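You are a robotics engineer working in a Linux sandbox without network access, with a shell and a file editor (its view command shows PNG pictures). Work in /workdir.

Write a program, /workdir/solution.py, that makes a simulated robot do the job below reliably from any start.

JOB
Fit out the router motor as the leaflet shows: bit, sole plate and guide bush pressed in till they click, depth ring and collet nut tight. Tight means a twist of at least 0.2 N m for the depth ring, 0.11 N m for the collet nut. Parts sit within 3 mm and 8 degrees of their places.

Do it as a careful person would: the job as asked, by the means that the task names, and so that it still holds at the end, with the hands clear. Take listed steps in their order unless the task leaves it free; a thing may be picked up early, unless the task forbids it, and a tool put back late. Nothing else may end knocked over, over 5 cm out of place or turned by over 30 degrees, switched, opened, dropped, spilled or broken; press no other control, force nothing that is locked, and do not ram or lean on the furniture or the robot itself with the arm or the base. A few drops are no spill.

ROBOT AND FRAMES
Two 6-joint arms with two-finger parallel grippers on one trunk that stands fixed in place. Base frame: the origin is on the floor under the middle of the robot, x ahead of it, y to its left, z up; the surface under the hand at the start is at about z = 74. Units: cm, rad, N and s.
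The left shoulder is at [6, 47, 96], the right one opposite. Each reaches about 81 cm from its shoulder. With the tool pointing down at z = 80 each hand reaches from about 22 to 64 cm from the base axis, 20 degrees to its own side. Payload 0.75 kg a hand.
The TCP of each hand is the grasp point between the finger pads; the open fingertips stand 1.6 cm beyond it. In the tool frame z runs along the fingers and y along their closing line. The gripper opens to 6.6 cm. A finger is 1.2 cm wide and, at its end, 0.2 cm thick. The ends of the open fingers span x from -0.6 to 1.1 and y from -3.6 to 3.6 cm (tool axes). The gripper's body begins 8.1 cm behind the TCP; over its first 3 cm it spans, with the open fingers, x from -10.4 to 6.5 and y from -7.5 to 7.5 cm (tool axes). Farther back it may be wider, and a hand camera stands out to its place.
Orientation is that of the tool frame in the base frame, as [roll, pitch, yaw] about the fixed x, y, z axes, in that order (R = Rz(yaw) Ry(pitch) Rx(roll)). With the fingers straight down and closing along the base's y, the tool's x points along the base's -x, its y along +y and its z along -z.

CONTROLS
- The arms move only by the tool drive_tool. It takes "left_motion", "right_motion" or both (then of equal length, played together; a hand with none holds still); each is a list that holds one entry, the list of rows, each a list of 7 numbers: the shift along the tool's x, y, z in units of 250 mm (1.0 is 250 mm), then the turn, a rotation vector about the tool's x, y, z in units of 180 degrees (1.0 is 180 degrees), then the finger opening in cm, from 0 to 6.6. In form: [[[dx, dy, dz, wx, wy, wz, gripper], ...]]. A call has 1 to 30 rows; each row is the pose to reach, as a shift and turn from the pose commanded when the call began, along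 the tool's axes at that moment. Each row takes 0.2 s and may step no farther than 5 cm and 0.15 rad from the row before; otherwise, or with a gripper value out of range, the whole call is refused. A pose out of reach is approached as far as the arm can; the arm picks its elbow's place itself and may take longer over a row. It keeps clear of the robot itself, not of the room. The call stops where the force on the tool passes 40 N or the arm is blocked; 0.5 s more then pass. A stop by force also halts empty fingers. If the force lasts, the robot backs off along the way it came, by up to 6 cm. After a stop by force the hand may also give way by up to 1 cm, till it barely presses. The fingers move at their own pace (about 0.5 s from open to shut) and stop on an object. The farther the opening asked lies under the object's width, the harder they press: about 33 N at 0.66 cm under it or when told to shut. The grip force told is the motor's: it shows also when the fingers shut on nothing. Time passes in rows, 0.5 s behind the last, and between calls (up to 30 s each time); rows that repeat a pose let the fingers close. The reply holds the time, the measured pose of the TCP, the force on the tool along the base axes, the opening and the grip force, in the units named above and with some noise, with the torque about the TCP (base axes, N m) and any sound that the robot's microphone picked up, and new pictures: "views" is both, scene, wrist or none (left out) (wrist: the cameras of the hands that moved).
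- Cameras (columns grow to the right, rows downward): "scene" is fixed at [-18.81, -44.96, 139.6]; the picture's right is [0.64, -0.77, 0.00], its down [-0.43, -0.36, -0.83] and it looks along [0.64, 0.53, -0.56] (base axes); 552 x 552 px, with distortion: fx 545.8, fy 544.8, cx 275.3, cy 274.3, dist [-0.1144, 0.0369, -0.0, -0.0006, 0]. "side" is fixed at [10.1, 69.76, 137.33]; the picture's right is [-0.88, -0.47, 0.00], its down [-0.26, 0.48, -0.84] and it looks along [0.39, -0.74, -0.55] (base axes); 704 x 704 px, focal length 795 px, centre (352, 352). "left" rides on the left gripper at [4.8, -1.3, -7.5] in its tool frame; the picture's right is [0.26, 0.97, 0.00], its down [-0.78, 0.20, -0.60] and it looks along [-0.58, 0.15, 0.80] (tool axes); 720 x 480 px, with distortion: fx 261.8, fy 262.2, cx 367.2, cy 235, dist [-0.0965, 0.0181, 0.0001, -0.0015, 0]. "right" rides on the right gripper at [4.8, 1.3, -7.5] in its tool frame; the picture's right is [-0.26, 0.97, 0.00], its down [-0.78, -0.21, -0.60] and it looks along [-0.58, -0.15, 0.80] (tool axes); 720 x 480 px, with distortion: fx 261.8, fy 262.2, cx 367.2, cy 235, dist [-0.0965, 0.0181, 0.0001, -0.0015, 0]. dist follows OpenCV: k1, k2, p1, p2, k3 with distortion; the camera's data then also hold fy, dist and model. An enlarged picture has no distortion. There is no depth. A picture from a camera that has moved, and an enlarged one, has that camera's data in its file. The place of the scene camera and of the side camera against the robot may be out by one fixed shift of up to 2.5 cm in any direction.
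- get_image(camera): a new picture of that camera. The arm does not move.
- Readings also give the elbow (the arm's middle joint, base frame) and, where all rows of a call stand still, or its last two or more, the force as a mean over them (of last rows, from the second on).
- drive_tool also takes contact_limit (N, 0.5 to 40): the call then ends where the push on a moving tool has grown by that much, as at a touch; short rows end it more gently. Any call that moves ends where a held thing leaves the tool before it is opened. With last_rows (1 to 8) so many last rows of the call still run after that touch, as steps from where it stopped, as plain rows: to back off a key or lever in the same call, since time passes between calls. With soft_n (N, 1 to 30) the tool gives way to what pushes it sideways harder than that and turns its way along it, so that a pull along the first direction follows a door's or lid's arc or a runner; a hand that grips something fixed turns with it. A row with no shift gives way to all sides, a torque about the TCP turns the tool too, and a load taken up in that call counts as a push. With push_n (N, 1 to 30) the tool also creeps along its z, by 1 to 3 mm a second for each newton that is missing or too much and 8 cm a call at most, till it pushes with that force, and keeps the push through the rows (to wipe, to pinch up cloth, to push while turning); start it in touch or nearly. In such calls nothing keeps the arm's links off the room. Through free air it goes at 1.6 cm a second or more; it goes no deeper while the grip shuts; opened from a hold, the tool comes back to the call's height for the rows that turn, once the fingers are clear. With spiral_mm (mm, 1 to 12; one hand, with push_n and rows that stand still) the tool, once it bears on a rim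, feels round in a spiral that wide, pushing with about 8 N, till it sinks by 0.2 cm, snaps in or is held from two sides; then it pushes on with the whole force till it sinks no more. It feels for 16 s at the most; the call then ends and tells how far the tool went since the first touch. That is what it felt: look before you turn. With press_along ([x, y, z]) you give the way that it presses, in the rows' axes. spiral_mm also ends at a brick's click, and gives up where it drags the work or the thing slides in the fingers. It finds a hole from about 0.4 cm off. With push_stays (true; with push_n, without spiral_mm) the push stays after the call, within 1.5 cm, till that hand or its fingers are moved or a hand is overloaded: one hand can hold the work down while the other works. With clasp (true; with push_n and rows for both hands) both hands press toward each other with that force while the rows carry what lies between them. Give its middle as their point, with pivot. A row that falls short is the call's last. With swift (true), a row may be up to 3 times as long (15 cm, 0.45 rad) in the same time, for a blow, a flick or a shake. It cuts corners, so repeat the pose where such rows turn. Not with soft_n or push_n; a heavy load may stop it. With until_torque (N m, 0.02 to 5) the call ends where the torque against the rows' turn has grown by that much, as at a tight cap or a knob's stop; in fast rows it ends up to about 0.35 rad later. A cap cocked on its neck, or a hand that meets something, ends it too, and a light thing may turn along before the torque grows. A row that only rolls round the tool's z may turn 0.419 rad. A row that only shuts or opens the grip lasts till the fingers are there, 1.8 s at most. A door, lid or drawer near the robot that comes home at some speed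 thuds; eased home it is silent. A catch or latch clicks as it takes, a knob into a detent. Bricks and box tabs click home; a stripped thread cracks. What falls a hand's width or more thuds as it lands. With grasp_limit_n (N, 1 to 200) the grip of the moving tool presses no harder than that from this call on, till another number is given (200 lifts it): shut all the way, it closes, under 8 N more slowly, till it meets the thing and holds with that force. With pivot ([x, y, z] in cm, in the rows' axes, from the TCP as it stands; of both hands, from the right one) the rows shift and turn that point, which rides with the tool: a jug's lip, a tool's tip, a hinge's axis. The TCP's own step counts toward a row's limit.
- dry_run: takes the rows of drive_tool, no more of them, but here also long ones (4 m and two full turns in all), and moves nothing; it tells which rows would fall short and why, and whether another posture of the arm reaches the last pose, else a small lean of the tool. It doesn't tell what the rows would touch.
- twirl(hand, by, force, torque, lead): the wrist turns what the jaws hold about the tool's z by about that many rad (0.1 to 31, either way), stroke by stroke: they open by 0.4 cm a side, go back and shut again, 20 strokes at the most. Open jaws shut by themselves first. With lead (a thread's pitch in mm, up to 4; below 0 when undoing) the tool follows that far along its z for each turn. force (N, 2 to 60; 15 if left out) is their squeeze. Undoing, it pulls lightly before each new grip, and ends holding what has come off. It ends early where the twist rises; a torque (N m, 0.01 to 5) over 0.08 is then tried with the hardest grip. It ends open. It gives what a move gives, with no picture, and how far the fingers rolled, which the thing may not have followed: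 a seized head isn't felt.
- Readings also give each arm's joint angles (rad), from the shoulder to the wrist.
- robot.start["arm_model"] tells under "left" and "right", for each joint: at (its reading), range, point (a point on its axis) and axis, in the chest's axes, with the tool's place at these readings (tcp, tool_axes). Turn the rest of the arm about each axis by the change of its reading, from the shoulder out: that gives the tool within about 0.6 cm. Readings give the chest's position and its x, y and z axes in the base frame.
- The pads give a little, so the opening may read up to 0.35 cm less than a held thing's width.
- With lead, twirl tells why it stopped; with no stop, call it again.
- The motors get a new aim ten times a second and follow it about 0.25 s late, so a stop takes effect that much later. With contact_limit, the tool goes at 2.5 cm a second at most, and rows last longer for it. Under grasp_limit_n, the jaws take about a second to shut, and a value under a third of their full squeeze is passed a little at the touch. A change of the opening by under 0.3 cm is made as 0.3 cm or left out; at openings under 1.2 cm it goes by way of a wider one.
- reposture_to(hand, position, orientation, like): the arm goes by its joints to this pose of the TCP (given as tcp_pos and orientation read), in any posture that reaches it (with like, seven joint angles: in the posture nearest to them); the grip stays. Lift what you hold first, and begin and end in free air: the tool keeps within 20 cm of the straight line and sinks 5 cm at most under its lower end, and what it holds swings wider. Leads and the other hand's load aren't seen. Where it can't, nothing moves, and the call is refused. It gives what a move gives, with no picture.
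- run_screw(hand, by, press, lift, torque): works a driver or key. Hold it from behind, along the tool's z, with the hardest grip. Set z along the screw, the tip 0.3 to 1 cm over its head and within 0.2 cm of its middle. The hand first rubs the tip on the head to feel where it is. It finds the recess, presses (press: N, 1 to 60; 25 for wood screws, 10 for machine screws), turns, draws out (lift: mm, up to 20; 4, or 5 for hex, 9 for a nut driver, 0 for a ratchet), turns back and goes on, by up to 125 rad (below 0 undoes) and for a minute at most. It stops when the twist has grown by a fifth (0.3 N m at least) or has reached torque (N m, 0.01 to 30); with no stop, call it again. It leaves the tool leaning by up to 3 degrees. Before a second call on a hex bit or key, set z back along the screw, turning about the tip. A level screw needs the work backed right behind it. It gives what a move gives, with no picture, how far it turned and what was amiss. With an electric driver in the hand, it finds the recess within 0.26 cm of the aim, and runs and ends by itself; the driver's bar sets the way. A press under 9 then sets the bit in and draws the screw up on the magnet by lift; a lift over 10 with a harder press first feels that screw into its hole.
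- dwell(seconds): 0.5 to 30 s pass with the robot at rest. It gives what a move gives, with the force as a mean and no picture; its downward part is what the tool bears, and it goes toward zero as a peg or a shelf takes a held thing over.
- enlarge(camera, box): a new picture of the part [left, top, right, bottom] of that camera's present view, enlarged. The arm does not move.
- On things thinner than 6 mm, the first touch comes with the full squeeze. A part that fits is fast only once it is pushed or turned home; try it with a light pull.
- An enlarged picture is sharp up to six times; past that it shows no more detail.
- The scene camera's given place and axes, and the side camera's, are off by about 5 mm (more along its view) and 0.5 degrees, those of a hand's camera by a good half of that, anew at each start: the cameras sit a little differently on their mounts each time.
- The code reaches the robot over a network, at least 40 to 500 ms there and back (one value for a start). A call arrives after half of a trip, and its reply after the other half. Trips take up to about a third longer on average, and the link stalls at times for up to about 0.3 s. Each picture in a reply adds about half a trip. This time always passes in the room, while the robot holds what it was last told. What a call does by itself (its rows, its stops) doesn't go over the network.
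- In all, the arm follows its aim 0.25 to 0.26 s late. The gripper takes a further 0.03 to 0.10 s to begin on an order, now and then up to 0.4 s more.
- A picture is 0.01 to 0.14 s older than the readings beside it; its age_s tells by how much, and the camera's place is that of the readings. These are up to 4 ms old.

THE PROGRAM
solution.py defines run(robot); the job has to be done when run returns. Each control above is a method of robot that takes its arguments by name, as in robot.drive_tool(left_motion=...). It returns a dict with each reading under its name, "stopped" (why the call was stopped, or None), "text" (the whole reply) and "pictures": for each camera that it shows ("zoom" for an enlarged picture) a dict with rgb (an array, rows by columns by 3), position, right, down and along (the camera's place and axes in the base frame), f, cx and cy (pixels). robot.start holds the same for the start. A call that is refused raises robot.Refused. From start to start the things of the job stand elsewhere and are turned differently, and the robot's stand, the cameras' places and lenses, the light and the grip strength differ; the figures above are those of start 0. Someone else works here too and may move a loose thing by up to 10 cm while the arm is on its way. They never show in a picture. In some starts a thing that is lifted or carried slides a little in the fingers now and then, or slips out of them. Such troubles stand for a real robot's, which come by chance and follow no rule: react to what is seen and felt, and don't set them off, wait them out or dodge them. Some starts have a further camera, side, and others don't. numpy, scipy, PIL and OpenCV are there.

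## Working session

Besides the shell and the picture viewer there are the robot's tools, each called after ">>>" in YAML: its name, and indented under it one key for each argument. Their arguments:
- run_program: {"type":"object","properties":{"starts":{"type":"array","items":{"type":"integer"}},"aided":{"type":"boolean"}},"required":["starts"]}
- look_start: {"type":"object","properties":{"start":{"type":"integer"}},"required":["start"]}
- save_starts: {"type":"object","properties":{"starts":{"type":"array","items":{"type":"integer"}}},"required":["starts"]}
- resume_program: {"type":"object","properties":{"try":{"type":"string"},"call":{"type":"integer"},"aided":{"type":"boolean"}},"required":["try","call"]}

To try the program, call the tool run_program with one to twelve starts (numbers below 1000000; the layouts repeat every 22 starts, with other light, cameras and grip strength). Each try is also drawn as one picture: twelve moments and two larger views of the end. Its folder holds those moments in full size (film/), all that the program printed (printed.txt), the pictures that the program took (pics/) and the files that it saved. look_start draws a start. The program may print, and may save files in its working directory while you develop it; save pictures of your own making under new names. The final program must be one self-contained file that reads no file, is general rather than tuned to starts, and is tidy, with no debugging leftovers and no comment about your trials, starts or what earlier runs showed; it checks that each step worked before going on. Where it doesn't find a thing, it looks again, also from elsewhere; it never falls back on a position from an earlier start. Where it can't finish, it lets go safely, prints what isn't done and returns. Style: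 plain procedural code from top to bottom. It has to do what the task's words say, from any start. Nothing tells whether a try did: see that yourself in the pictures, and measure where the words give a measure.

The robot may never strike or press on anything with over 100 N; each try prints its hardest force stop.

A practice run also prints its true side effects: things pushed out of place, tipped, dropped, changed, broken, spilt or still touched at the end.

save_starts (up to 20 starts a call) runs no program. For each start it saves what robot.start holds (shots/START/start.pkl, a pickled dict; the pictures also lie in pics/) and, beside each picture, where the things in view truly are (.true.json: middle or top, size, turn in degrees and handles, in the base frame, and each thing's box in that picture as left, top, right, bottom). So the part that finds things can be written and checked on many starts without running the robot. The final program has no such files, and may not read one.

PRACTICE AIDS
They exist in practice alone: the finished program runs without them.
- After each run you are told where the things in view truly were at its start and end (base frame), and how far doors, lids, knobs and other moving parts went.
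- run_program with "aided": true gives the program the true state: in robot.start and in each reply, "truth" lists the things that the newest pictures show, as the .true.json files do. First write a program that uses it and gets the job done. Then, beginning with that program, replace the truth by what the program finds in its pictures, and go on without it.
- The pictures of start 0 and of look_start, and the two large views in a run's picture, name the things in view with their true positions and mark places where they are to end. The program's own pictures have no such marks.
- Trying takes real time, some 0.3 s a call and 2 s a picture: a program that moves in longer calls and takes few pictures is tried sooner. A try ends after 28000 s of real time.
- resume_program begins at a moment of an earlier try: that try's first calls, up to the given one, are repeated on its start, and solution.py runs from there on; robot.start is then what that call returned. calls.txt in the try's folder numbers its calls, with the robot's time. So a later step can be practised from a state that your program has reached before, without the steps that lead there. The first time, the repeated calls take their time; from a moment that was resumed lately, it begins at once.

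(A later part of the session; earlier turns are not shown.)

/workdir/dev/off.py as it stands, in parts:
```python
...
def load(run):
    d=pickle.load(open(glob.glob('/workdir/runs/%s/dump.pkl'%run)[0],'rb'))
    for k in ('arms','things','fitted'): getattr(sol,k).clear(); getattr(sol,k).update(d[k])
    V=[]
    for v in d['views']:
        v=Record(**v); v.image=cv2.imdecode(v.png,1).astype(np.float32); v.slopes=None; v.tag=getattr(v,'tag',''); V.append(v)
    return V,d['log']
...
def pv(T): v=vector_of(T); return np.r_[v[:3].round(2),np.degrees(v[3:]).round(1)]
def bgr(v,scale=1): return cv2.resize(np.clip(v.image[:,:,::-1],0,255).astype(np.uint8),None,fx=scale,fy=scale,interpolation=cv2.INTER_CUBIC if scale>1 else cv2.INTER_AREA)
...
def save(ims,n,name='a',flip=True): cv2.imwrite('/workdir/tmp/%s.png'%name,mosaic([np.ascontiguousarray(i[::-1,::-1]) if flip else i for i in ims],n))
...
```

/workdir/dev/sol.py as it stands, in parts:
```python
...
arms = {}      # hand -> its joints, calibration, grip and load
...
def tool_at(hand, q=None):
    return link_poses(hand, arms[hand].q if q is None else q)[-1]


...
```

>>> run_program:
  starts: [30,33,34,35,36,37,38,39,40,41,42,43]

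```text
start 30: the program ran to its end; ended at 1501 s after 1128 calls; force stops 0; side effects: none; picture: runs/038_start30/film.png
truly, at the start (base frame, cm): collet middle [46.6, 20.5, 75.3], turned 38.0 degrees; router base middle [34.9, -10.4, 78.8], turned -104.0 degrees; chip shield middle [45.4, -13.6, 76.9], turned 5.0 degrees; depth ring middle [37.0, 24.7, 74.7], turned -4.0 degrees; collet nut middle [29.9, 12.9, 75.1], turned -121.0 degrees; template bit middle [44.9, -8.6, 77.6], turned -85.0 degrees; sole plate middle [44.6, 36.5, 75.8], turned -100.0 degrees; guide bush middle [26.0, -1.6, 74.7], turned 62.0 degrees; collet block middle [44.9, -8.6, 74.9], turned -85.0 degrees; sole rest middle [44.6, 36.5, 74.7], turned -100.0 degrees; leaflet middle [63.0, 12.8, 87.3], turned -92.0 degrees
truly, at the end (base frame, cm): collet middle [42.5, 9.0, 90.1], turned 152.0 degrees; router base middle [42.6, 9.0, 88.7], turned -90.0 degrees; chip shield middle [40.1, 8.9, 90.5], turned 90.0 degrees; depth ring middle [42.5, 9.0, 83.2], turned -105.0 degrees; collet nut middle [42.5, 9.0, 90.7], turned -5.0 degrees; template bit middle [42.5, 9.0, 92.0], turned -107.0 degrees; sole plate middle [42.6, 9.0, 93.4], turned -89.0 degrees; guide bush middle [42.6, 9.0, 94.0], turned -160.0 degrees; sole rest middle [44.6, 36.5, 74.7], turned -100.0 degrees; collet block middle [44.8, -8.8, 74.9], turned -85.0 degrees; scrap tray middle [44.0, -59.5, 75.2], turned -90.0 degrees
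The router is fitted out.

start 33: the program ran to its end; ended at 1317 s after 962 calls; force stops 0; side effects: none; picture: runs/038_start33/film.png
truly, at the start (base frame, cm): collet middle [38.0, -8.1, 75.3], turned -58.0 degrees; router base middle [36.8, -16.6, 78.8], turned -46.0 degrees; chip shield middle [50.8, -26.2, 76.9], turned 1.0 degrees; depth ring middle [41.0, 13.4, 74.7], turned 62.0 degrees; collet nut middle [33.3, -7.4, 75.1], turned 92.0 degrees; template bit middle [50.7, -21.2, 77.6], turned -89.0 degrees; sole plate middle [51.7, 25.1, 75.8], turned -75.0 degrees; guide bush middle [39.2, -28.8, 74.7], turned 57.0 degrees; collet block middle [50.7, -21.2, 74.9], turned -89.0 degrees; sole rest middle [51.7, 25.1, 74.7], turned -75.0 degrees; leaflet middle [68.3, 3.5, 87.3], turned -93.0 degrees
truly, at the end (base frame, cm): collet middle [47.5, -1.0, 90.1], turned -51.0 degrees; router base middle [47.5, -1.0, 88.7], turned -90.0 degrees; chip shield middle [45.0, -0.9, 90.5], turned 90.0 degrees; depth ring middle [47.5, -1.0, 83.2], turned 8.0 degrees; collet nut middle [47.5, -1.0, 90.7], turned 121.0 degrees; template bit middle [47.5, -1.0, 92.0], turned -119.0 degrees; sole plate middle [47.5, -1.0, 93.4], turned -91.0 degrees; guide bush middle [47.5, -1.0, 94.0], turned 136.0 degrees; sole rest middle [51.7, 25.1, 74.7], turned -75.0 degrees; collet block middle [50.7, -21.1, 74.9], turned -89.0 degrees
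The router is fitted out.

start 34: the program ran to its end; ended at 2084 s after 1430 calls; force stops 0; side effects: none; picture: runs/038_start34/film.png
truly, at the start (base frame, cm): collet middle [48.7, -14.9, 75.3], turned -153.0 degrees; router base middle [42.8, 24.6, 78.8], turned 24.0 degrees; chip shield middle [55.8, -22.2, 76.9], turned 5.0 degrees; depth ring middle [46.2, 13.0, 74.7], turned 113.0 degrees; collet nut middle [46.7, 5.2, 75.1], turned 171.0 degrees; template bit middle [55.4, -17.2, 77.6], turned -85.0 degrees; sole plate middle [59.6, 27.2, 75.8], turned -109.0 degrees; guide bush middle [56.7, -33.5, 74.7], turned -82.0 degrees; collet block middle [55.4, -17.2, 74.9], turned -85.0 degrees
truly, at the end (base frame, cm): collet middle [57.5, 4.0, 90.1], turned -103.0 degrees; router base middle [57.5, 4.0, 88.7], turned -89.0 degrees; chip shield middle [55.0, 4.0, 90.5], turned 90.0 degrees; depth ring middle [57.5, 4.0, 83.2], turned 33.0 degrees; collet nut middle [57.5, 4.0, 90.7], turned 152.0 degrees; template bit middle [57.4, 4.0, 92.0], turned 1.0 degrees; sole plate middle [63.2, 24.9, 75.6], turned -92.0 degrees; guide bush middle [56.7, -33.5, 74.7], turned -82.0 degrees; collet block middle [54.6, -18.0, 74.9], turned -85.0 degrees; sole rest middle [59.5, 27.1, 74.7], turned -108.0 degrees
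truly, parts that move: door lever turns from 0 (shut) to 40 (open) degrees: -0 at the start, -0 to -0 on the way, -0 at the end
Not done: sole, bush

start 35: the program ran to its end; ended at 1677 s after 983 calls; force stops 0; side effects: none; picture: runs/038_start35/film.png
truly, at the start (base frame, cm): collet middle [52.3, 12.9, 75.3], turned -55.0 degrees; router base middle [43.4, 20.1, 78.8], turned -21.0 degrees; chip shield middle [52.7, -24.6, 76.9], turned 4.0 degrees; depth ring middle [55.2, 36.1, 74.7], turned 11.0 degrees; collet nut middle [36.8, 5.0, 75.1], turned 156.0 degrees; template bit middle [52.3, -19.6, 77.6], turned -86.0 degrees; sole plate middle [58.8, 22.4, 75.8], turned -60.0 degrees; guide bush middle [37.9, -21.0, 74.7], turned -3.0 degrees; collet block middle [52.3, -19.6, 74.9], turned -86.0 degrees; sole rest middle [58.8, 22.4, 74.7], turned -60.0 degrees
truly, at the end (base frame, cm): collet middle [52.5, 4.0, 90.1], turned 17.0 degrees; router base middle [52.5, 3.9, 88.7], turned -89.0 degrees; chip shield middle [50.1, 3.9, 90.5], turned 91.0 degrees; depth ring middle [52.5, 4.0, 83.2], turned -63.0 degrees; collet nut middle [52.5, 4.0, 90.7], turned 102.0 degrees; template bit middle [52.5, 4.0, 92.0], turned -3.0 degrees; sole plate middle [52.5, 3.9, 93.4], turned -89.0 degrees; guide bush middle [52.5, 3.9, 94.0], turned -46.0 degrees; collet block middle [51.8, -20.0, 74.9], turned -86.0 degrees; sole rest middle [58.8, 22.4, 74.7], turned -60.0 degrees
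The router is fitted out.

start 36: the program ran to its end; ended at 1427 s after 1008 calls; force stops 0; side effects: none; picture: runs/038_start36/film.png
truly, at the start (base frame, cm): collet middle [35.2, -6.8, 75.3], turned 59.0 degrees; router base middle [34.5, 17.6, 78.8], turned -104.0 degrees; chip shield middle [47.6, -22.7, 76.9], turned 26.0 degrees; depth ring middle [30.4, 28.8, 74.7], turned 107.0 degrees; collet nut middle [28.8, 3.0, 75.1], turned -142.0 degrees; template bit middle [45.4, -18.2, 77.6], turned -64.0 degrees; sole plate middle [43.9, 32.0, 75.8], turned -55.0 degrees; guide bush middle [32.7, -16.2, 74.7], turned -141.0 degrees; sole rest middle [43.9, 32.0, 74.7], turned -55.0 degrees; collet block middle [45.4, -18.2, 74.9], turned -64.0 degrees; leaflet middle [66.8, 8.9, 87.3], turned -95.0 degrees
truly, at the end (base frame, cm): collet middle [47.5, 3.9, 90.1], turned 159.0 degrees; router base middle [47.5, 4.0, 88.7], turned -89.0 degrees; chip shield middle [45.1, 3.9, 90.5], turned 91.0 degrees; depth ring middle [47.5, 4.0, 83.2], turned 122.0 degrees; collet nut middle [47.5, 4.0, 90.7], turned 148.0 degrees; template bit middle [47.5, 4.0, 92.0], turned -90.0 degrees; sole plate middle [47.5, 4.0, 93.4], turned -89.0 degrees; guide bush middle [47.5, 4.0, 94.0], turned -52.0 degrees; sole rest middle [43.9, 32.0, 74.7], turned -55.0 degrees; collet block middle [45.0, -18.5, 74.9], turned -64.0 degrees
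The router is fitted out.

start 37: the program ran to its end; ended at 1516 s after 1027 calls; force stops 0; side effects: none; picture: runs/038_start37/film.png
truly, at the start (base frame, cm): collet middle [47.6, 21.3, 75.3], turned -10.0 degrees; router base middle [33.5, 45.2, 78.8], turned -139.0 degrees; chip shield middle [43.2, -19.4, 76.9], turned 17.0 degrees; depth ring middle [37.4, 26.7, 74.7], turned -124.0 degrees; collet nut middle [49.5, 25.5, 75.1], turned -55.0 degrees; template bit middle [41.7, -14.6, 77.6], turned -73.0 degrees; sole plate middle [49.6, 38.5, 75.8], turned -123.0 degrees; guide bush middle [30.5, -8.0, 74.7], turned 112.0 degrees; collet block middle [41.7, -14.6, 74.9], turned -73.0 degrees; leaflet middle [63.5, 8.5, 87.3], turned -92.0 degrees; sole rest middle [49.6, 38.5, 74.7], turned -123.0 degrees
truly, at the end (base frame, cm): collet middle [42.5, 9.0, 90.1], turned -93.0 degrees; router base middle [42.5, 9.1, 88.7], turned -91.0 degrees; chip shield middle [40.0, 9.0, 90.5], turned 89.0 degrees; depth ring middle [42.5, 9.0, 83.2], turned -180.0 degrees; collet nut middle [42.5, 9.0, 90.7], turned -177.0 degrees; template bit middle [42.5, 9.1, 92.0], turned -110.0 degrees; sole plate middle [42.5, 9.1, 93.4], turned 90.0 degrees; guide bush middle [30.5, -8.0, 74.7], turned 112.0 degrees; sole rest middle [49.6, 38.5, 74.7], turned -123.0 degrees; collet block middle [41.3, -14.5, 74.9], turned -72.0 degrees; scrap tray middle [44.0, -59.5, 75.2], turned -90.0 degrees
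Not done: bush

start 38: the program ran to its end; ended at 1366 s after 996 calls; force stops 0; side effects: none; picture: runs/038_start38/film.png
truly, at the start (base frame, cm): collet middle [33.6, -17.7, 75.3], turned -76.0 degrees; router base middle [32.4, 0.4, 78.8], turned 20.0 degrees; chip shield middle [50.5, -24.4, 76.9], turned -1.0 degrees; depth ring middle [39.7, 17.4, 74.7], turned 118.0 degrees; collet nut middle [29.5, -11.9, 75.1], turned -9.0 degrees; template bit middle [50.6, -19.3, 77.6], turned -91.0 degrees; sole plate middle [49.5, 19.2, 75.8], turned -100.0 degrees; guide bush middle [41.0, -17.3, 74.7], turned -146.0 degrees; collet block middle [50.6, -19.3, 74.9], turned -91.0 degrees; sole rest middle [49.5, 19.2, 74.7], turned -100.0 degrees; leaflet middle [67.1, 0.8, 87.3], turned -95.0 degrees
truly, at the end (base frame, cm): collet middle [47.5, -1.0, 90.1], turned -162.0 degrees; router base middle [47.5, -1.0, 88.7], turned -90.0 degrees; chip shield middle [45.0, -1.0, 90.5], turned 90.0 degrees; depth ring middle [47.5, -1.0, 83.2], turned 179.0 degrees; collet nut middle [47.5, -1.0, 90.7], turned -14.0 degrees; template bit middle [47.5, -1.0, 92.0], turned -60.0 degrees; sole plate middle [47.5, -1.0, 93.4], turned -91.0 degrees; guide bush middle [47.5, -1.0, 94.0], turned -125.0 degrees; sole rest middle [49.5, 19.2, 74.7], turned -100.0 degrees; collet block middle [50.6, -19.4, 74.9], turned -91.0 degrees
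truly, parts that move: door lever turns from 0 (shut) to 40 (open) degrees: -0 at the start, -0 to -0 on the way, -0 at the end
The router is fitted out.

start 39: the program ran to its end; ended at 1385 s after 974 calls; force stops 0; side effects: none; picture: runs/038_start39/film.png
truly, at the start (base frame, cm): collet middle [46.3, 15.8, 75.3], turned 8.0 degrees; router base middle [33.4, -0.4, 78.8], turned 46.0 degrees; chip shield middle [49.1, -25.2, 76.9], turned 20.0 degrees; depth ring middle [41.6, 22.1, 74.7], turned -90.0 degrees; collet nut middle [40.7, -36.4, 75.1], turned -33.0 degrees; template bit middle [47.4, -20.5, 77.6], turned -70.0 degrees; sole plate middle [54.1, 25.1, 75.8], turned -89.0 degrees; guide bush middle [33.7, -30.1, 74.7], turned 70.0 degrees; collet block middle [47.4, -20.5, 74.9], turned -70.0 degrees; sole rest middle [54.1, 25.1, 74.7], turned -89.0 degrees; leaflet middle [65.9, -2.9, 87.3], turned -89.0 degrees
truly, at the end (base frame, cm): collet middle [47.5, -1.0, 90.1], turned 81.0 degrees; router base middle [47.4, -1.0, 88.7], turned -90.0 degrees; chip shield middle [45.0, -1.0, 90.5], turned 91.0 degrees; depth ring middle [47.5, -1.0, 83.2], turned -160.0 degrees; collet nut middle [47.5, -1.0, 90.7], turned 84.0 degrees; template bit middle [47.4, -1.0, 92.0], turned -103.0 degrees; sole plate middle [47.4, -1.0, 93.4], turned -90.0 degrees; guide bush middle [47.4, -1.0, 94.0], turned 32.0 degrees; collet block middle [47.2, -20.6, 74.9], turned -70.0 degrees; sole rest middle [54.1, 25.1, 74.7], turned -89.0 degrees
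truly, parts that move: door lever turns from 0 (shut) to 40 (open) degrees: -0 at the start, -0 to -0 on the way, -0 at the end
The router is fitted out.

start 40: the program ran to its end; ended at 1574 s after 1023 calls; force stops 0; side effects: none; picture: runs/038_start40/film.png
truly, at the start (base frame, cm): collet middle [29.3, -4.2, 75.3], turned -59.0 degrees; router base middle [52.2, 21.1, 78.8], turned 98.0 degrees; chip shield middle [51.5, -18.5, 76.9], turned -2.0 degrees; depth ring middle [35.2, 19.0, 74.7], turned -69.0 degrees; collet nut middle [37.4, -5.2, 75.1], turned -131.0 degrees; template bit middle [51.7, -13.5, 77.6], turned -92.0 degrees; sole plate middle [36.7, 29.8, 75.8], turned -71.0 degrees; guide bush middle [32.3, 3.9, 74.7], turned 145.0 degrees; sole rest middle [36.7, 29.8, 74.7], turned -71.0 degrees; collet block middle [51.7, -13.5, 74.9], turned -92.0 degrees; leaflet middle [68.0, 1.4, 87.3], turned -89.0 degrees
truly, at the end (base frame, cm): collet middle [47.5, 4.0, 90.1], turned 72.0 degrees; router base middle [47.5, 4.0, 88.7], turned -90.0 degrees; chip shield middle [45.1, 4.0, 90.5], turned 90.0 degrees; depth ring middle [47.5, 4.0, 83.2], turned -155.0 degrees; collet nut middle [47.5, 4.0, 90.7], turned -141.0 degrees; template bit middle [47.5, 4.0, 92.0], turned -40.0 degrees; sole plate middle [47.5, 4.0, 93.4], turned -90.0 degrees; guide bush middle [47.5, 4.0, 94.0], turned 54.0 degrees; sole rest middle [36.7, 29.8, 74.7], turned -71.0 degrees; collet block middle [51.3, -13.9, 74.9], turned -91.0 degrees
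truly, parts that move: door lever turns from 0 (shut) to 40 (open) degrees: -0 at the start, -0 to -0 on the way, -0 at the end
The router is fitted out.

start 41: the program ran to its end; ended at 1324 s after 971 calls; force stops 0; side effects: none; picture: runs/038_start41/film.png
truly, at the start (base frame, cm): collet middle [32.1, -22.9, 75.3], turned 15.0 degrees; router base middle [38.3, 20.6, 78.8], turned -102.0 degrees; chip shield middle [51.7, -32.4, 76.9], turned 8.0 degrees; depth ring middle [32.3, -11.1, 74.7], turned -160.0 degrees; collet nut middle [36.7, 8.6, 75.1], turned 33.0 degrees; template bit middle [51.0, -27.4, 77.6], turned -82.0 degrees; sole plate middle [58.6, 25.5, 75.8], turned -89.0 degrees; guide bush middle [35.5, 3.0, 74.7], turned 74.0 degrees; sole rest middle [58.6, 25.5, 74.7], turned -89.0 degrees; leaflet middle [69.1, -10.9, 87.3], turned -88.0 degrees; collet block middle [51.0, -27.4, 74.9], turned -82.0 degrees
truly, at the end (base frame, cm): collet middle [47.5, -6.0, 90.1], turned -18.0 degrees; router base middle [47.5, -5.9, 88.7], turned -89.0 degrees; chip shield middle [45.1, -5.9, 90.5], turned 91.0 degrees; depth ring middle [47.5, -6.0, 83.2], turned -102.0 degrees; collet nut middle [47.5, -6.0, 90.7], turned 22.0 degrees; template bit middle [47.5, -6.0, 92.0], turned -141.0 degrees; sole plate middle [47.5, -5.9, 93.4], turned -90.0 degrees; guide bush middle [47.5, -5.9, 94.0], turned 129.0 degrees; collet block middle [50.8, -27.7, 74.9], turned -82.0 degrees; sole rest middle [58.6, 25.5, 74.7], turned -89.0 degrees
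The router is fitted out.

start 42: the program ran to its end; ended at 1706 s after 1023 calls; force stops 0; side effects: none; picture: runs/038_start42/film.png
truly, at the start (base frame, cm): collet middle [74.2, -30.8, 75.3], turned 79.0 degrees; router base middle [47.0, 14.9, 78.8], turned -57.0 degrees; chip shield middle [53.3, -24.5, 76.9], turned -4.0 degrees; depth ring middle [41.4, -6.7, 74.7], turned -17.0 degrees; collet nut middle [34.9, -6.4, 75.1], turned -93.0 degrees; template bit middle [53.7, -19.5, 77.6], turned -94.0 degrees; sole plate middle [54.9, 27.2, 75.8], turned -115.0 degrees; guide bush middle [48.4, -32.1, 74.7], turned -168.0 degrees; collet block middle [53.7, -19.5, 74.9], turned -94.0 degrees
truly, at the end (base frame, cm): collet middle [52.5, -1.0, 90.1], turned 86.0 degrees; router base middle [52.5, -1.0, 88.7], turned -90.0 degrees; chip shield middle [50.0, -1.0, 90.5], turned 90.0 degrees; depth ring middle [52.5, -1.0, 83.2], turned -2.0 degrees; collet nut middle [52.5, -1.0, 90.7], turned -177.0 degrees; template bit middle [52.5, -1.0, 92.1], turned -51.0 degrees; sole plate middle [52.5, -1.0, 93.4], turned 89.0 degrees; guide bush middle [52.5, -1.0, 94.0], turned 141.0 degrees; sole rest middle [54.9, 27.2, 74.7], turned -115.0 degrees; collet block middle [53.7, -19.3, 74.9], turned -94.0 degrees
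The router is fitted out.

start 43: the program ran to its end; ended at 1354 s after 1004 calls; force stops 0; side effects: none; picture: runs/038_start43/film.png
truly, at the start (base frame, cm): collet middle [34.7, -32.1, 75.3], turned -49.0 degrees; router base middle [41.9, 16.4, 78.8], turned 114.0 degrees; chip shield middle [53.6, -34.0, 76.9], turned 1.0 degrees; depth ring middle [39.5, 5.0, 74.7], turned -65.0 degrees; collet nut middle [36.6, -27.8, 75.1], turned 54.0 degrees; template bit middle [53.5, -29.0, 77.6], turned -89.0 degrees; sole plate middle [52.6, 15.6, 75.8], turned -98.0 degrees; guide bush middle [42.3, -8.1, 74.7], turned 25.0 degrees; collet block middle [53.5, -29.0, 74.9], turned -89.0 degrees; sole rest middle [52.6, 15.6, 74.7], turned -98.0 degrees
truly, at the end (base frame, cm): collet middle [52.5, -6.0, 90.1], turned -127.0 degrees; router base middle [52.5, -6.0, 88.7], turned -90.0 degrees; chip shield middle [50.0, -6.0, 90.5], turned 90.0 degrees; depth ring middle [52.5, -6.0, 83.2], turned -74.0 degrees; collet nut middle [52.5, -6.0, 90.7], turned 10.0 degrees; template bit middle [52.5, -6.0, 92.0], turned -114.0 degrees; sole plate middle [52.5, -6.0, 93.4], turned -90.0 degrees; guide bush middle [52.5, -6.0, 94.0], turned 33.0 degrees; collet block middle [53.4, -29.1, 74.9], turned -89.0 degrees; sole rest middle [52.6, 15.6, 74.7], turned -98.0 degrees
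The router is fitted out.
```

```bash
cd /workdir/dev; python brief.py 038
```

```text
== 30 8 The router is fitted out. [1128 t=1501] end, real 991 s

  @73 SURVEY 
  @73 ring 0.7 left 35 0.1 0.1 0.1 0.0 0.1 0.5 1.2 0.7  collet:l40 
  @350 nut 0.7 right 45 {@369 drive_tool ['stopped in row 5 (right hand): the held thing left the tool; the commanded pose is now the measured one']} {@370 LOST nut [  28.73    6.89   89.21 -101.6   104.2    40.9 ]} 
  @413 SURVEY 
  @413 nut 0.8 right 75 0.1 0.1 0.1 0.1 0.1 0.1 0.1 0.1 0.1 0.3 0.4 0.4 0.4 0.4 0.2 0.4 0.2 
  @757 bit 0.0 right 45 {@777 load 0.82 slip [0.64, -0.05, -0.44, -1.0, -4.8, -0.0]} p10  base:l35  shield:r45  sole:l35 p25 
  @1035 bush 0.9 left 45 {@1060 load 0.79 slip [-0.34, -0.11, -0.02, -0.2, -0.3, 0.0]} p22
== 33 11 The router is fitted out. [962 t=1317] end, real 827 s

  @73 SURVEY 
  @73 ring 0.6 left 40 0.1 0.1 0.1 0.1 0.1 0.1 0.9 1.2  collet:l35 
  @326 nut 0.6 left 50 0.1 0.1 0.1 0.1 0.1 0.1 0.1 0.1 0.1 0.5 0.4 0.5 
  @606 bit 0.0 right 35 {@627 load 0.75 slip [0.46, 0.09, 0.11, -1.1, -2.6, -0.0]} p18  base:l50  shield:r35  sole:l45 p21 
  @880 bush 1.0 right 35 p26
== 34 12 Not done: sole, bush [1430 t=2084] end, real 1365 s

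  @73 SURVEY 
  @73 ring 0.6 left 45 0.1 0.1 0.0 0.0 0.1 0.1 0.1 0.9 0.9  collet:r55 
  @331 nut 0.6 left 50 0.1 0.1 0.1 0.1 0.1 0.1 0.1 0.1 0.1 0.1 0.1 0.3 0.4 -1.0 -1.0 -1.0 -1.0 0.6 -1.0 0.4  bit:r60 p18 
  @757 base 1.8 left 55 {@768 load 0.70 slip [-1.03, -0.75, 0.02, 0.1, 0.6, -0.7]} 
  @804 shield 2.1 right 65 {@825 load 0.80 slip [-0.01, -0.54, 0.04, -0.4, -0.2, 0.4]} 
  @855 sole 5.9 left 30 via bench 
  @921 SURVEY 
  @921 sole 5.4 left 10 via bench 
  @984 SURVEY 
  @984 sole 6.7 left 10 via bench 
  @1040 SURVEY 
  @1040 sole 6.8 left 10 via bench 
  @1106 SURVEY 
  @1106 sole 6.3 left 10 via bench 
  @1168 SURVEY 
  @1168 sole 6.6 left 10 via bench 
  @1230 SURVEY 
  @1230 sole 6.8 left 10 via bench {@1251 drive_tool ['left hand out of reach, approached as far as the arm can: row 2 (row 2: the arm is stretched; short by 1.1 cm and } 
  @1294 SURVEY 
  @1294 sole 7.0 left 10 via bench 
  @1349 SURVEY 
  @1349 sole 7.0 left 10 via bench {@1363 put down at [ 44.    18.    73.89   0.     0.   150.  ]} {@1364 drive_tool ['stopped in row 4 (left hand): the held thing left the tool; the commanded pose is now the measured one']} 
  @1412 SURVEY 
  @1412 sole False {@1412 put down at [ 44.    18.    73.89   0.     0.   150.  ]} {@1414 load 0.12 slip [0.02, -0.05, -0.15, -0.4, -1.2, -2.4]}
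== 35 13 The router is fitted out. [983 t=1677] end, real 1003 s

  @73 SURVEY 
  @73 ring 0.6 left 40 0.1 0.2 0.2 0.1 0.1 0.1 1.1 1.0  collet:l30 
  @322 nut 0.6 right 50 0.1 0.1 0.1 0.1 0.1 0.1 0.1 0.1 0.1 0.1 0.4 0.4 0.5 0.5 
  @607 bit 0.0 right 50 p9  base:l50  shield:r50  sole:l50 p22 
  @899 bush 1.2 right 45 p25
== 36 14 The router is fitted out. [1008 t=1427] end, real 903 s

  @74 SURVEY 
  @74 ring 1.0 left 30 0.1 0.1 0.1 0.1 0.1 0.4 0.7 0.9  collet:l50 
  @321 nut 0.6 right 45 {@372 load 0.79 slip [-0.19, 0.09, 0.03, 1.5, 7.2, 0.0]} 0.1 0.1 0.1 0.1 0.1 0.1 0.1 0.1 0.4 0.4 0.5 
  @595 bit 0.0 right 40 {@614 load 0.83 slip [0.47, -0.07, -0.18, -0.3, -4.0, 0.0]} p18  base:l40 
  @749 shield 2.1 right 30 {@771 load 0.75 slip [-0.06, -0.43, 0.31, -0.7, 0.2, -0.3]} 
  @793 sole 2.3 left 35 {@833 load 0.48 slip [0.17, -0.16, -0.1, 0.9, -0.7, -0.2]} {@834 put down at [ 48.    20.    73.84   0.     0.   -70.  ]}  sole:l40 p22 
  @928 bush 1.0 left 55 p17
== 37 15 Not done: bush [1027 t=1516] end, real 940 s

  @74 SURVEY 
  @74 ring 0.7 left 35 0.1 0.1 0.1 0.1 0.1 0.3 0.9 1.1 
  @286 collet 1.1 left 40 {@336 load 0.75 slip [-0.08, -0.03, -0.07, -0.2, 3.9, -0.0]} 
  @339 nut 0.7 left 40 {@358 drive_tool ['stopped in row 6 (left hand): the held thing left the tool; the commanded pose is now the measured one']} {@359 LOST nut [ 49.82  25.79  80.38  94.7  111.3  -33.5 ]} 
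  @403 SURVEY 
  @403 nut 3.6 left 75 0.1 0.1 0.1 0.1 0.1 0.1 0.1 0.1 0.1 0.4 0.4 0.4 0.4 0.4 
  @726 bit 0.0 right 45 {@745 load 0.81 slip [0.6, -0.09, -0.21, -1.2, -4.0, -0.0]} p14  base:l35  shield:r40  sole:l35 p20 
  @1025 bush 0.9 left 50 {@1026 NO WAY left [1.18  1.225]} 
  @1026 bush 0.9 left 50 {@1026 NO WAY left [1.18  1.225]} 
  @1026 bush 0.9 left 50 {@1026 NO WAY left [1.18  1.225]} 
  @1026 bush 0.9 left 50 {@1026 NO WAY left [1.18  1.225]} 
  @1026 bush 0.9 left 50 {@1026 NO WAY left [1.18  1.225]} 
  @1026 bush 0.9 left 50 {@1026 NO WAY left [1.18  1.225]} 
  @1026 bush 0.9 left 50 {@1026 NO WAY left [1.18  1.225]} 
  @1026 bush 0.9 left 50 {@1026 NO WAY left [1.18  1.225]} 
  @1026 bush 0.9 left 50 {@1026 NO WAY left [1.18  1.225]} 
  @1026 bush 0.9 left 50 {@1026 NO WAY left [1.18  1.225]}
== 38 16 The router is fitted out. [996 t=1366] end, real 921 s

  @94 SURVEY missing ['nut'] 
  @94 ring 0.6 left 35 0.1 0.1 0.1 0.1 0.1 0.1 0.8 1.4 
  @298 collet 1.2 right 35 {@343 load 0.78 slip [-0.14, -0.03, -0.08, 0.5, 5.2, -0.1]} 
  @389 SURVEY 
  @389 nut 2.6 right 20 0.1 0.1 0.1 0.1 0.1 0.1 0.1 0.1 0.1 0.1 0.4 0.4  bit:r35 p16  base:r50 
  @783 shield 0.1 right 35 {@808 load 0.78 slip [-0.03, -0.38, 0.2, 1.1, -0.6, 0.6]}  sole:l45 p23 
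  @908 bush 1.0 right 35 p22
== 39 17 The router is fitted out. [974 t=1385] end, real 887 s

  @73 SURVEY 
  @73 ring 0.6 left 35 0.1 0.1 0.1 0.1 0.1 0.7 1.1  collet:l45 
  @305 nut 0.8 right 35 0.1 0.1 0.1 0.1 0.1 0.1 0.1 0.1 0.1 0.4 0.4 
  @559 bit 0.0 right 35 {@577 load 0.79 slip [0.6, 0.04, -0.2, -0.7, -4.2, -0.0]} {@581 load 0.70 slip [-0.4, -0.05, 0.04, 0.3, 2.2, 0.0]} p12 
  @655 base 3.4 right 35 via bench {@671 put down at [  34.    -20.     73.85   -0.     -0.   -140.  ]}  base:r40  shield:r30  sole:l45 p21 
  @893 bush 1.3 right 35 p22
== 40 18 The router is fitted out. [1023 t=1574] end, real 996 s

  @73 SURVEY 
  @73 ring 0.6 left 35 {@77 look 0.12} 
  @120 SURVEY 
  @120 ring 0.6 left 35 0.1 0.1 0.1 0.1 0.1 0.9 0.6  collet:l50 
  @350 nut 0.6 left 45 0.1 0.1 0.1 0.1 0.1 0.1 0.1 0.1 0.3 0.5 0.4 
  @609 bit 0.0 right 40 {@630 load 0.74 slip [0.48, 0.11, -0.03, 0.4, -2.4, -0.1]} p8 
  @702 base 3.1 left 45 via bench {@719 put down at [ 38.   -18.    73.95   0.     0.   130.  ]}  base:r65  shield:r45  sole:l35 p23 
  @931 bush 0.9 right 50 p24
== 41 19 The router is fitted out. [971 t=1324] end, real 876 s

  @74 SURVEY 
  @74 ring 0.6 left 50 0.1 0.1 0.1 0.1 0.1 0.6 2.3 
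  @266 collet 1.3 right 35 {@320 load 0.74 slip [-0.11, -0.02, -0.06, 0.2, 4.2, -0.0]} 
  @323 nut 0.6 right 45 0.1 0.0 0.0 0.1 0.1 0.1 0.1 0.1 0.3 0.4 0.5 
  @577 bit 0.0 right 35 {@598 load 0.78 slip [0.47, 0.04, -0.26, -0.3, -3.9, 0.0]} p9 
  @672 base 1.1 left 55 {@698 load 0.72 slip [0.08, -0.07, -0.46, -1.5, 0.4, -0.5]} 
  @727 shield 0.6 right 20 {@759 short 0.59} {@778 short 0.78} 
  @821 sole 2.3 left 60 {@844 load 0.80 slip [-0.11, 0.13, -0.44, -1.4, -0.1, -1.2]} p20 
  @886 bush 0.9 left 45 p24
== 42 20 The router is fitted out. [1023 t=1706] end, real 1033 s

  @73 SURVEY 
  @73 ring 0.6 right 50 0.1 0.1 0.1 0.1 0.1 0.1 0.1 0.8 1.2  collet:r60 
  @323 nut 0.6 left 50 0.1 0.1 0.1 0.1 0.1 0.1 0.1 0.1 0.1 0.1 0.2 0.3 0.3 0.3 
  @601 bit 0.0 right 45 {@621 load 0.77 slip [0.51, -0.09, -0.06, -0.3, -5.0, -0.1]} {@626 load 0.70 slip [-0.22, 0.08, -0.05, 0.4, 2.6, -0.0]} p12 p10  base:l65  shield:r50  sole:l50 p24 
  @894 bush 1.0 right 40 {@899 look 0.23} 
  @942 SURVEY 
  @942 bush 1.1 right 40 p19
== 43 21 The router is fitted out. [1004 t=1354] end, real 851 s

  @73 SURVEY 
  @73 ring 0.5 right 50 {@94 load 0.87 slip [0.06, -0.04, -0.37, 0.1, 0.2, 0.0]} 0.1 0.1 0.1 0.1 0.1 0.3 0.7 0.8  collet:r35 
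  @343 nut 0.8 right 35 0.1 0.1 0.1 0.1 0.1 0.1 0.1 0.1 0.1 0.2 0.4 0.5 
  @618 bit 0.0 right 35 p8 
  @705 base 3.1 left 45 via bench {@721 put down at [ 40.   -18.    73.85   0.     0.   130.  ]} {@724 load 0.83 slip [0.33, -0.04, -0.22, -0.2, -4.5, 0.8]}  base:r50 
  @798 shield 0.6 right 30 {@822 load 0.75 slip [0.04, -0.16, -0.46, 1.6, -0.8, -0.7]}  sole:l60 p23 
  @924 bush 0.9 right 45 p20
```

```bash
cd /workdir/runs; sed -n '/checkpoint shield$/,$p' 038_start34/log.txt | grep -v survey | cut -c1-230 | head -70; echo; sed -n '/checkpoint sole_on/,$p' 038_start37/log.txt | cut -c1-200 | head -16
```

```text
[855 t=1177] checkpoint shield
[855 t=1177] PLAN sole ('5.9', 'left', 'tilt 30', 'via bench')
[858 t=1190] look 0.79 [-0.01 -0.03  0.02  0.   -0.    0.  ]
[860 t=1193] look 0.77 [ 0.    0.01  0.01  0.   -0.   -0.  ]
[875 t=1208] gripped 0.00 25.7 [-0.42  0.87 -1.04 -2.9  -0.1   0.5 ]
[921 t=1283] inspect sole 0 [-0.63 -0.11 -0.13 -0.23  0.08] 0.77 [ 58.83  27.06  75.29   0.     0.   161.9 ]
[921 t=1283] PLAN sole ('5.4', 'left', 'tilt 10', 'via bench')
[923 t=1292] look 0.75 [-0.03  0.01  0.04 -0.   -0.    0.  ]
[925 t=1294] look 0.74 [ 0.   -0.01  0.02  0.1  -0.    0.  ]
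[939 t=1308] gripped 0.00 26.0 [-0.14  0.71 -0.59 -1.9  -0.4   0.4 ]
[984 t=1374] inspect sole 0 [-0.66  0.02  0.04  0.06  0.08] 0.76 [ 61.25  26.3   75.29   0.     0.   -17.1 ]
[984 t=1374] PLAN sole ('6.7', 'left', 'tilt 10', 'via bench')
[986 t=1383] look 0.73 [-0.07  0.04  0.01  0.   -0.   -0.1 ]
[988 t=1386] look 0.73 [ 0.03 -0.01  0.05  0.   -0.   -0.1 ]
[995 t=1394] gripped 0.00 22.7 [-0.07  0.85 -0.64 -1.7  -0.7   0.2 ]
[1040 t=1466] inspect sole 0 [-0.8   0.02  0.04 -0.27 -0.19] 0.75 [ 61.33  26.25  75.29   0.     0.   -17.6 ]
[1040 t=1466] PLAN sole ('6.8', 'left', 'tilt 10', 'via bench')
[1042 t=1476] look 0.74 [-0.04  0.06 -0.02  0.   -0.   -0.  ]
[1044 t=1478] look 0.73 [ 0.01 -0.02  0.07  0.   -0.   -0.1 ]
[1061 t=1495] gripped 0.00 25.8 [-0.1   1.04 -1.19 -3.9  -0.6   0.1 ]
[1106 t=1569] inspect sole 0 [-0.76 -0.33 -0.48  0.06 -0.26] 0.75 [ 60.87  26.29  75.29   0.     0.   -17.2 ]
[1106 t=1569] PLAN sole ('6.3', 'left', 'tilt 10', 'via bench')
[1108 t=1579] look 0.72 [-0.03  0.04  0.02 -0.   -0.   -0.1 ]
[1110 t=1581] look 0.73 [ 0.02 -0.    0.02  0.   -0.    0.  ]
[1121 t=1593] gripped 0.00 25.5 [-0.15  1.13 -0.58 -2.   -0.6   0.3 ]
[1164 t=1658] inspect sole 3 [-0.54  0.02  0.04 -0.65 -0.16] 0.62 [  82.32   56.92   78.38   23.6  -114.4  -114.4 ]
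[1168 t=1672] inspect sole 0 [-0.54  0.02  0.04 -0.65 -0.16] 0.75 [ 61.16  26.18  75.29   0.     0.   -17.5 ]
[1168 t=1672] PLAN sole ('6.6', 'left', 'tilt 10', 'via bench')
[1170 t=1680] look 0.74 [-0.05  0.03  0.    0.   -0.   -0.  ]
[1172 t=1682] look 0.73 [-0.01  0.01  0.03  0.   -0.   -0.2 ]
[1185 t=1696] gripped 0.00 25.7 [-0.27  1.11 -1.09 -2.4  -0.6   0.3 ]
[1230 t=1768] inspect sole 0 [-0.81  0.02  0.04 -0.2  -0.22] 0.75 [ 61.28  26.14  75.29   0.     0.   162.3 ]
[1230 t=1768] PLAN sole ('6.8', 'left', 'tilt 10', 'via bench')
[1232 t=1777] look 0.73 [-0.05 -0.    0.02  0.   -0.   -0.1 ]
[1234 t=1779] look 0.71 [ 0.03  0.02  0.    0.   -0.   -0.  ]
[1248 t=1794] gripped 0.00 26.4 [-0.41  1.39 -1.46 -3.3  -0.6   0.6 ]
[1251 t=1799] !! drive_tool ['left hand out of reach, approached as far as the arm can: row 2 (row 2: the arm is stretched; short by 1.1 cm and 0.0 rad)']
[1294 t=1866] inspect sole 0 [-0.65 -0.29 -0.18 -0.27 -0.25] 0.76 [ 61.46  26.07  75.29   0.     0.   -17.5 ]
[1294 t=1866] PLAN sole ('7.0', 'left', 'tilt 10', 'via bench')
[1296 t=1875] look 0.76 [-0.01  0.02 -0.08  0.   -0.   -0.1 ]
[1298 t=1877] look 0.73 [-0.02 -0.    0.11  0.   -0.   -0.  ]
[1304 t=1885] gripped 0.00 24.4 [-0.14  0.52 -2.89 -1.4   0.    0.2 ]
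[1349 t=1951] inspect sole 0 [-0.59  0.02  0.04  0.06  0.08] 0.76 [ 61.48  26.06  75.29   0.     0.   -17.5 ]
[1349 t=1951] PLAN sole ('7.0', 'left', 'tilt 10', 'via bench')
[1351 t=1960] look 0.74 [-0.04 -0.01  0.04  0.   -0.   -0.1 ]
[1353 t=1962] look 0.72 [ 0.03  0.01 -0.01  0.1  -0.   -0.1 ]
[1361 t=1971] gripped 5.67 33.1 [ 0.06  0.07 -0.4  -0.4   0.1  -0.2 ]
[1363 t=1973] load 0.72 (0.72) open 5.67 slip [-0.08  0.01  0.02  0.1  -0.3   0.1 ] at  []
[1363 t=1973] put down at [ 44.    18.    73.89   0.     0.   150.  ]
[1364 t=1976] !! drive_tool ['stopped in row 4 (left hand): the held thing left the tool; the commanded pose is now the measured one']
[1408 t=2042] inspect sole 0 [-0.55  0.02  0.04 -0.32 -0.19] 0.51 [ 62.59  26.58  74.66 145.5  105.9    0.  ]
[1412 t=2053] inspect sole 3 [-0.55  0.02  0.04 -0.32 -0.19] 0.42 [  38.8    53.08   74.66  127.3  -127.3    -0.  ]
[1412 t=2053] inspect sole 4 [-0.55  0.02  0.04 -0.32 -0.19] 0.00 [ 86.6  -10.    75.29   0.     0.     0.  ]
[1412 t=2053] inspect sole 1 [-0.55  0.02  0.04 -0.32 -0.19] 0.00 [86.8   9.2  75.29  0.    0.    0.  ]
[1412 t=2053] PLAN sole False
[1412 t=2053] put down at [ 44.    18.    73.89   0.     0.   150.  ]
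[1414 t=2063] load 0.12 (0.12) open 6.60 slip [ 0.02 -0.05 -0.15 -0.4  -1.2  -2.4 ] at  []
[1427 t=2076] down [ 0.18  0.01 -0.43  0.1  -0.2   0.2 ] [-0.3  0.6 -0.1]
[1430 t=2084] end, real 1365 s

[990 t=1464] checkpoint sole_on
[990 t=1464] press sole left -1.9316988159755613 10.000000000000014 clicks 0
[994 t=1473] locate sole left 0.77 [ 0.06  0.05  0.26 -0.2  -0.3  -0.  ] 0.77 [-0.02  0.01 -0.05]
[1022 t=1502] !! drive_tool ['heard: snap']
[1022 t=1502] pressed 29.0 [-2.   1.  20.4] sunk 0.11
[1025 t=1505] locate sole left 0.78 [ 0.05  0.03  0.14 -0.1  -0.1   0.  ] 0.79 [-0.01  0.01 -0.04]
[1025 t=1505] checkpoint sole
[1025 t=1505] PLAN bush ('0.9', 'left', 'tilt 50', '')
[1026 t=1507] NO WAY left [1.18  1.225]
[1026 t=1507] PLAN bush ('0.9', 'left', 'tilt 50', '')
[1026 t=1507] NO WAY left [1.18  1.225]
[1026 t=1507] PLAN bush ('0.9', 'left', 'tilt 50', '')
[1026 t=1507] NO WAY left [1.18  1.225]
[1026 t=1507] PLAN bush ('0.9', 'left', 'tilt 50', '')
[1026 t=1507] NO WAY left [1.18  1.225]
[1026 t=1507] PLAN bush ('0.9', 'left', 'tilt 50', '')
```

View /workdir/runs/038_start34/film.png

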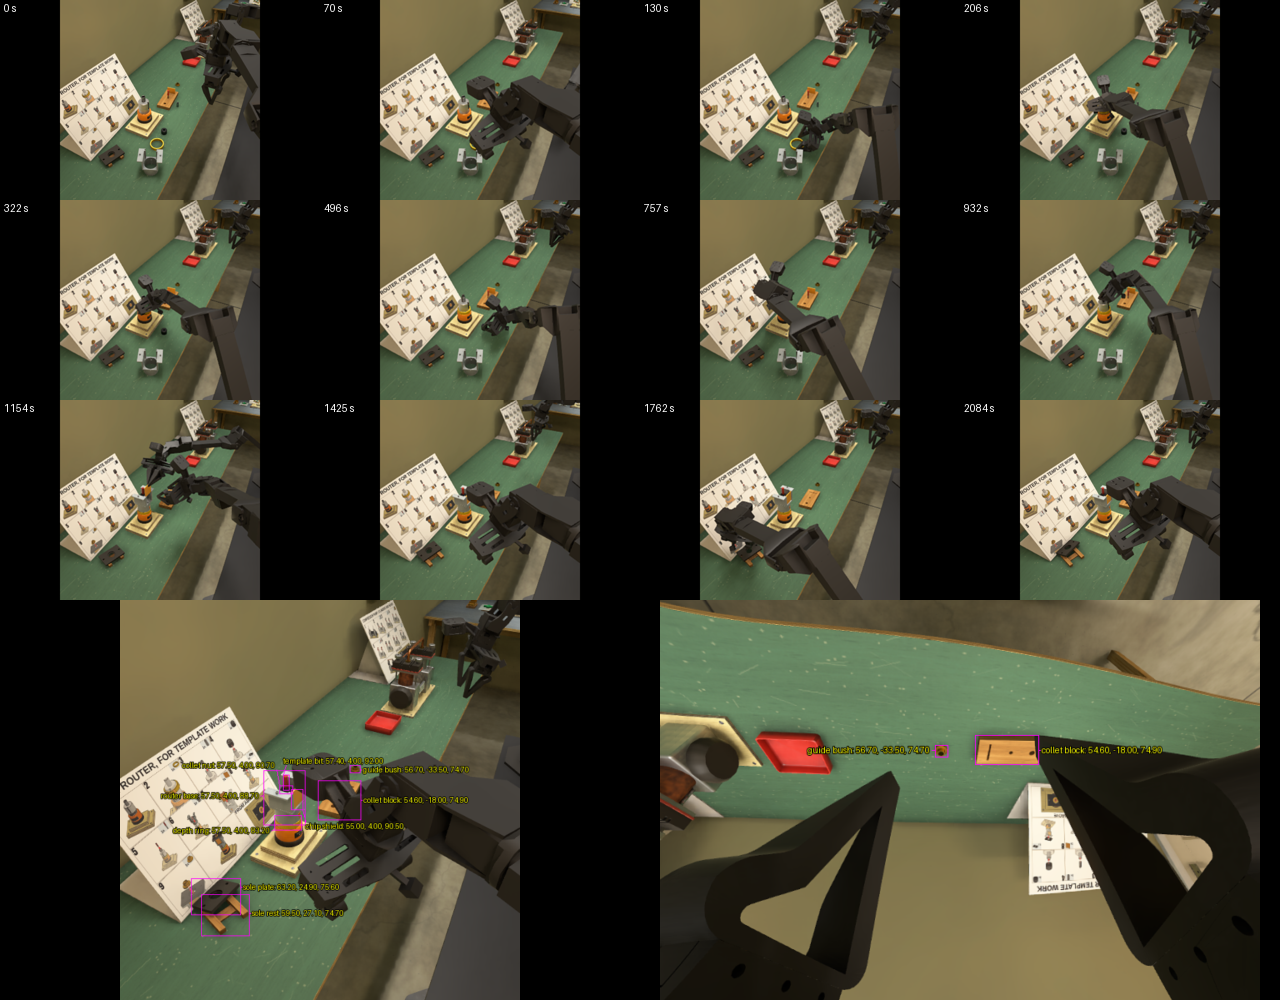

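```bash
cd /workdir/dev; cat > t14.py <<'E'
from off import *
V,log=load(sys.argv[1]); a,b=int(sys.argv[2]),int(sys.argv[3])
S=[l for l in log if l['kind']=='send' and a<=l['call']<=b]
h=S[0]['hand']; off=arms[h].offset
ref=tool_at(h,S[0]['q']+off); print('ref',pv(ref),'q',S[0]['q']+off,'off',off)
for l in S:
    if l['hand']==h: print(l['call'],'cmd',pv(inv(ref)@tool_at(h,l['cmd'][-1]+off+arms[h].sag)),'at',pv(inv(ref)@tool_at(h,l['q']+off)),'F',(ref[:3,:3].T@l['force']).round(1),l['opening'])
vs=[v for v in V if a-3<=v.call<=b]
print([v.call for v in vs]); save([bgr(v) for v in vs][:4],2)
E
python t14.py 038_start34 858 877
```

```text
ref [ 60.99  30.02  80.46 129.5   90.7  -33.  ] q [-0.128  1.072  0.746 -0.52   1.435  1.893] off [-0.004  0.     0.004  0.015  0.019  0.023]
859 cmd [-0.56 -0.77 -0.98  0.6   0.1  -0.4 ] at [ 0. -0.  0.  0.  0. -0.] F [-0.4  0.2 -0.2] 6.6
861 cmd [-0.55 -0.85  0.88  0.8  -0.   -0.4 ] at [ 0.01 -0.23  2.04  0.7  -0.3  -0.5 ] F [-0.9 -5.9  0.7] 6.6
862 cmd [-0.75 -0.84  0.67  0.6   0.   -0.3 ] at [ 0.28 -0.38  2.46  0.7  -0.1  -0.5 ] F [ 0.2  0.  -0.1] 6.6
863 cmd [-0.72 -1.16  0.7   0.6   0.   -0.3 ] at [ 0.32 -0.72  2.7   0.9  -0.4  -0.9 ] F [ 1.6  8.2 -2.8] 6.57
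864 cmd [-0.86 -1.23  0.83  0.6   0.   -0.3 ] at [ 0.31 -0.75  2.71  0.7  -0.4  -1.  ] F [ 0.3  7.7 -4.4] 6.57
865 cmd [-0.89 -1.29  0.93  0.6   0.   -0.3 ] at [ 0.3  -0.76  2.72  0.7  -0.4  -1.  ] F [ 0.3  8.  -4.6] 6.6
866 cmd [-0.92 -1.37  1.02  0.6   0.   -0.3 ] at [ 0.27 -0.78  2.72  0.6  -0.4  -1.1 ] F [-0.2  7.9 -4.9] 6.57
867 cmd [-0.91 -1.43  1.12  0.6   0.   -0.3 ] at [ 0.25 -0.82  2.72  0.4  -0.3  -1.1 ] F [ 0.   8.9 -4.3] 6.57
868 cmd [-0.91 -1.46  1.22  0.6   0.   -0.3 ] at [ 0.24 -0.86  2.73  0.4  -0.4  -1.1 ] F [-0.3  8.3 -4.8] 6.57
869 cmd [-0.92 -1.48  1.42  0.6   0.   -0.3 ] at [ 0.22 -0.88  2.73  0.3  -0.3  -1.  ] F [ 0.3  5.9 -6.2] 6.6
870 cmd [-0.9  -1.5   1.62  0.6   0.   -0.3 ] at [ 0.2  -0.88  2.75  0.2  -0.3  -1.  ] F [-0.6  5.8 -6.6] 6.6
871 cmd [-0.89 -1.55  1.82  0.6   0.   -0.3 ] at [ 0.18 -0.88  2.77  0.1  -0.3  -1.1 ] F [-0.3  6.4 -8. ] 6.6
872 cmd [-0.86 -1.59  2.01  0.6   0.   -0.3 ] at [ 0.17 -0.88  2.78 -0.1  -0.3  -1.1 ] F [-1.4  5.7 -8.7] 6.6
873 cmd [-0.83 -1.64  2.21  0.6  -0.   -0.3 ] at [ 0.14 -0.87  2.79 -0.3  -0.3  -1.1 ] F [ -1.7   5.2 -10.5] 6.6
874 cmd [-0.68 -0.8   1.37 -1.1  -0.1  -0.7 ] at [-0.12 -0.15  2.43 -1.3  -0.1  -0.3 ] F [-1.6 -6.6 -0. ] 6.6
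875 cmd [-0.68 -0.8   1.37 -1.1  -0.1  -0.7 ] at [-0.19 -0.07  2.43 -1.3  -0.3  -0.4 ] F [-1.4 -4.6 -0.5] 0.0
876 cmd [-0.68 -0.8   1.37 -1.1  -0.1  -0.7 ] at [-0.22 -0.06  2.42 -1.3  -0.4  -0.3 ] F [-2.2 -4.9 -0.7] 6.57
877 cmd [-4.03 -0.07 -6.68 -2.   -0.2   0.1 ] at [-2.55  0.03 -3.93 -0.5  -0.7  -0.6 ] F [ 0.5 -1.5  1.1] 6.57
[855, 858, 860]
```

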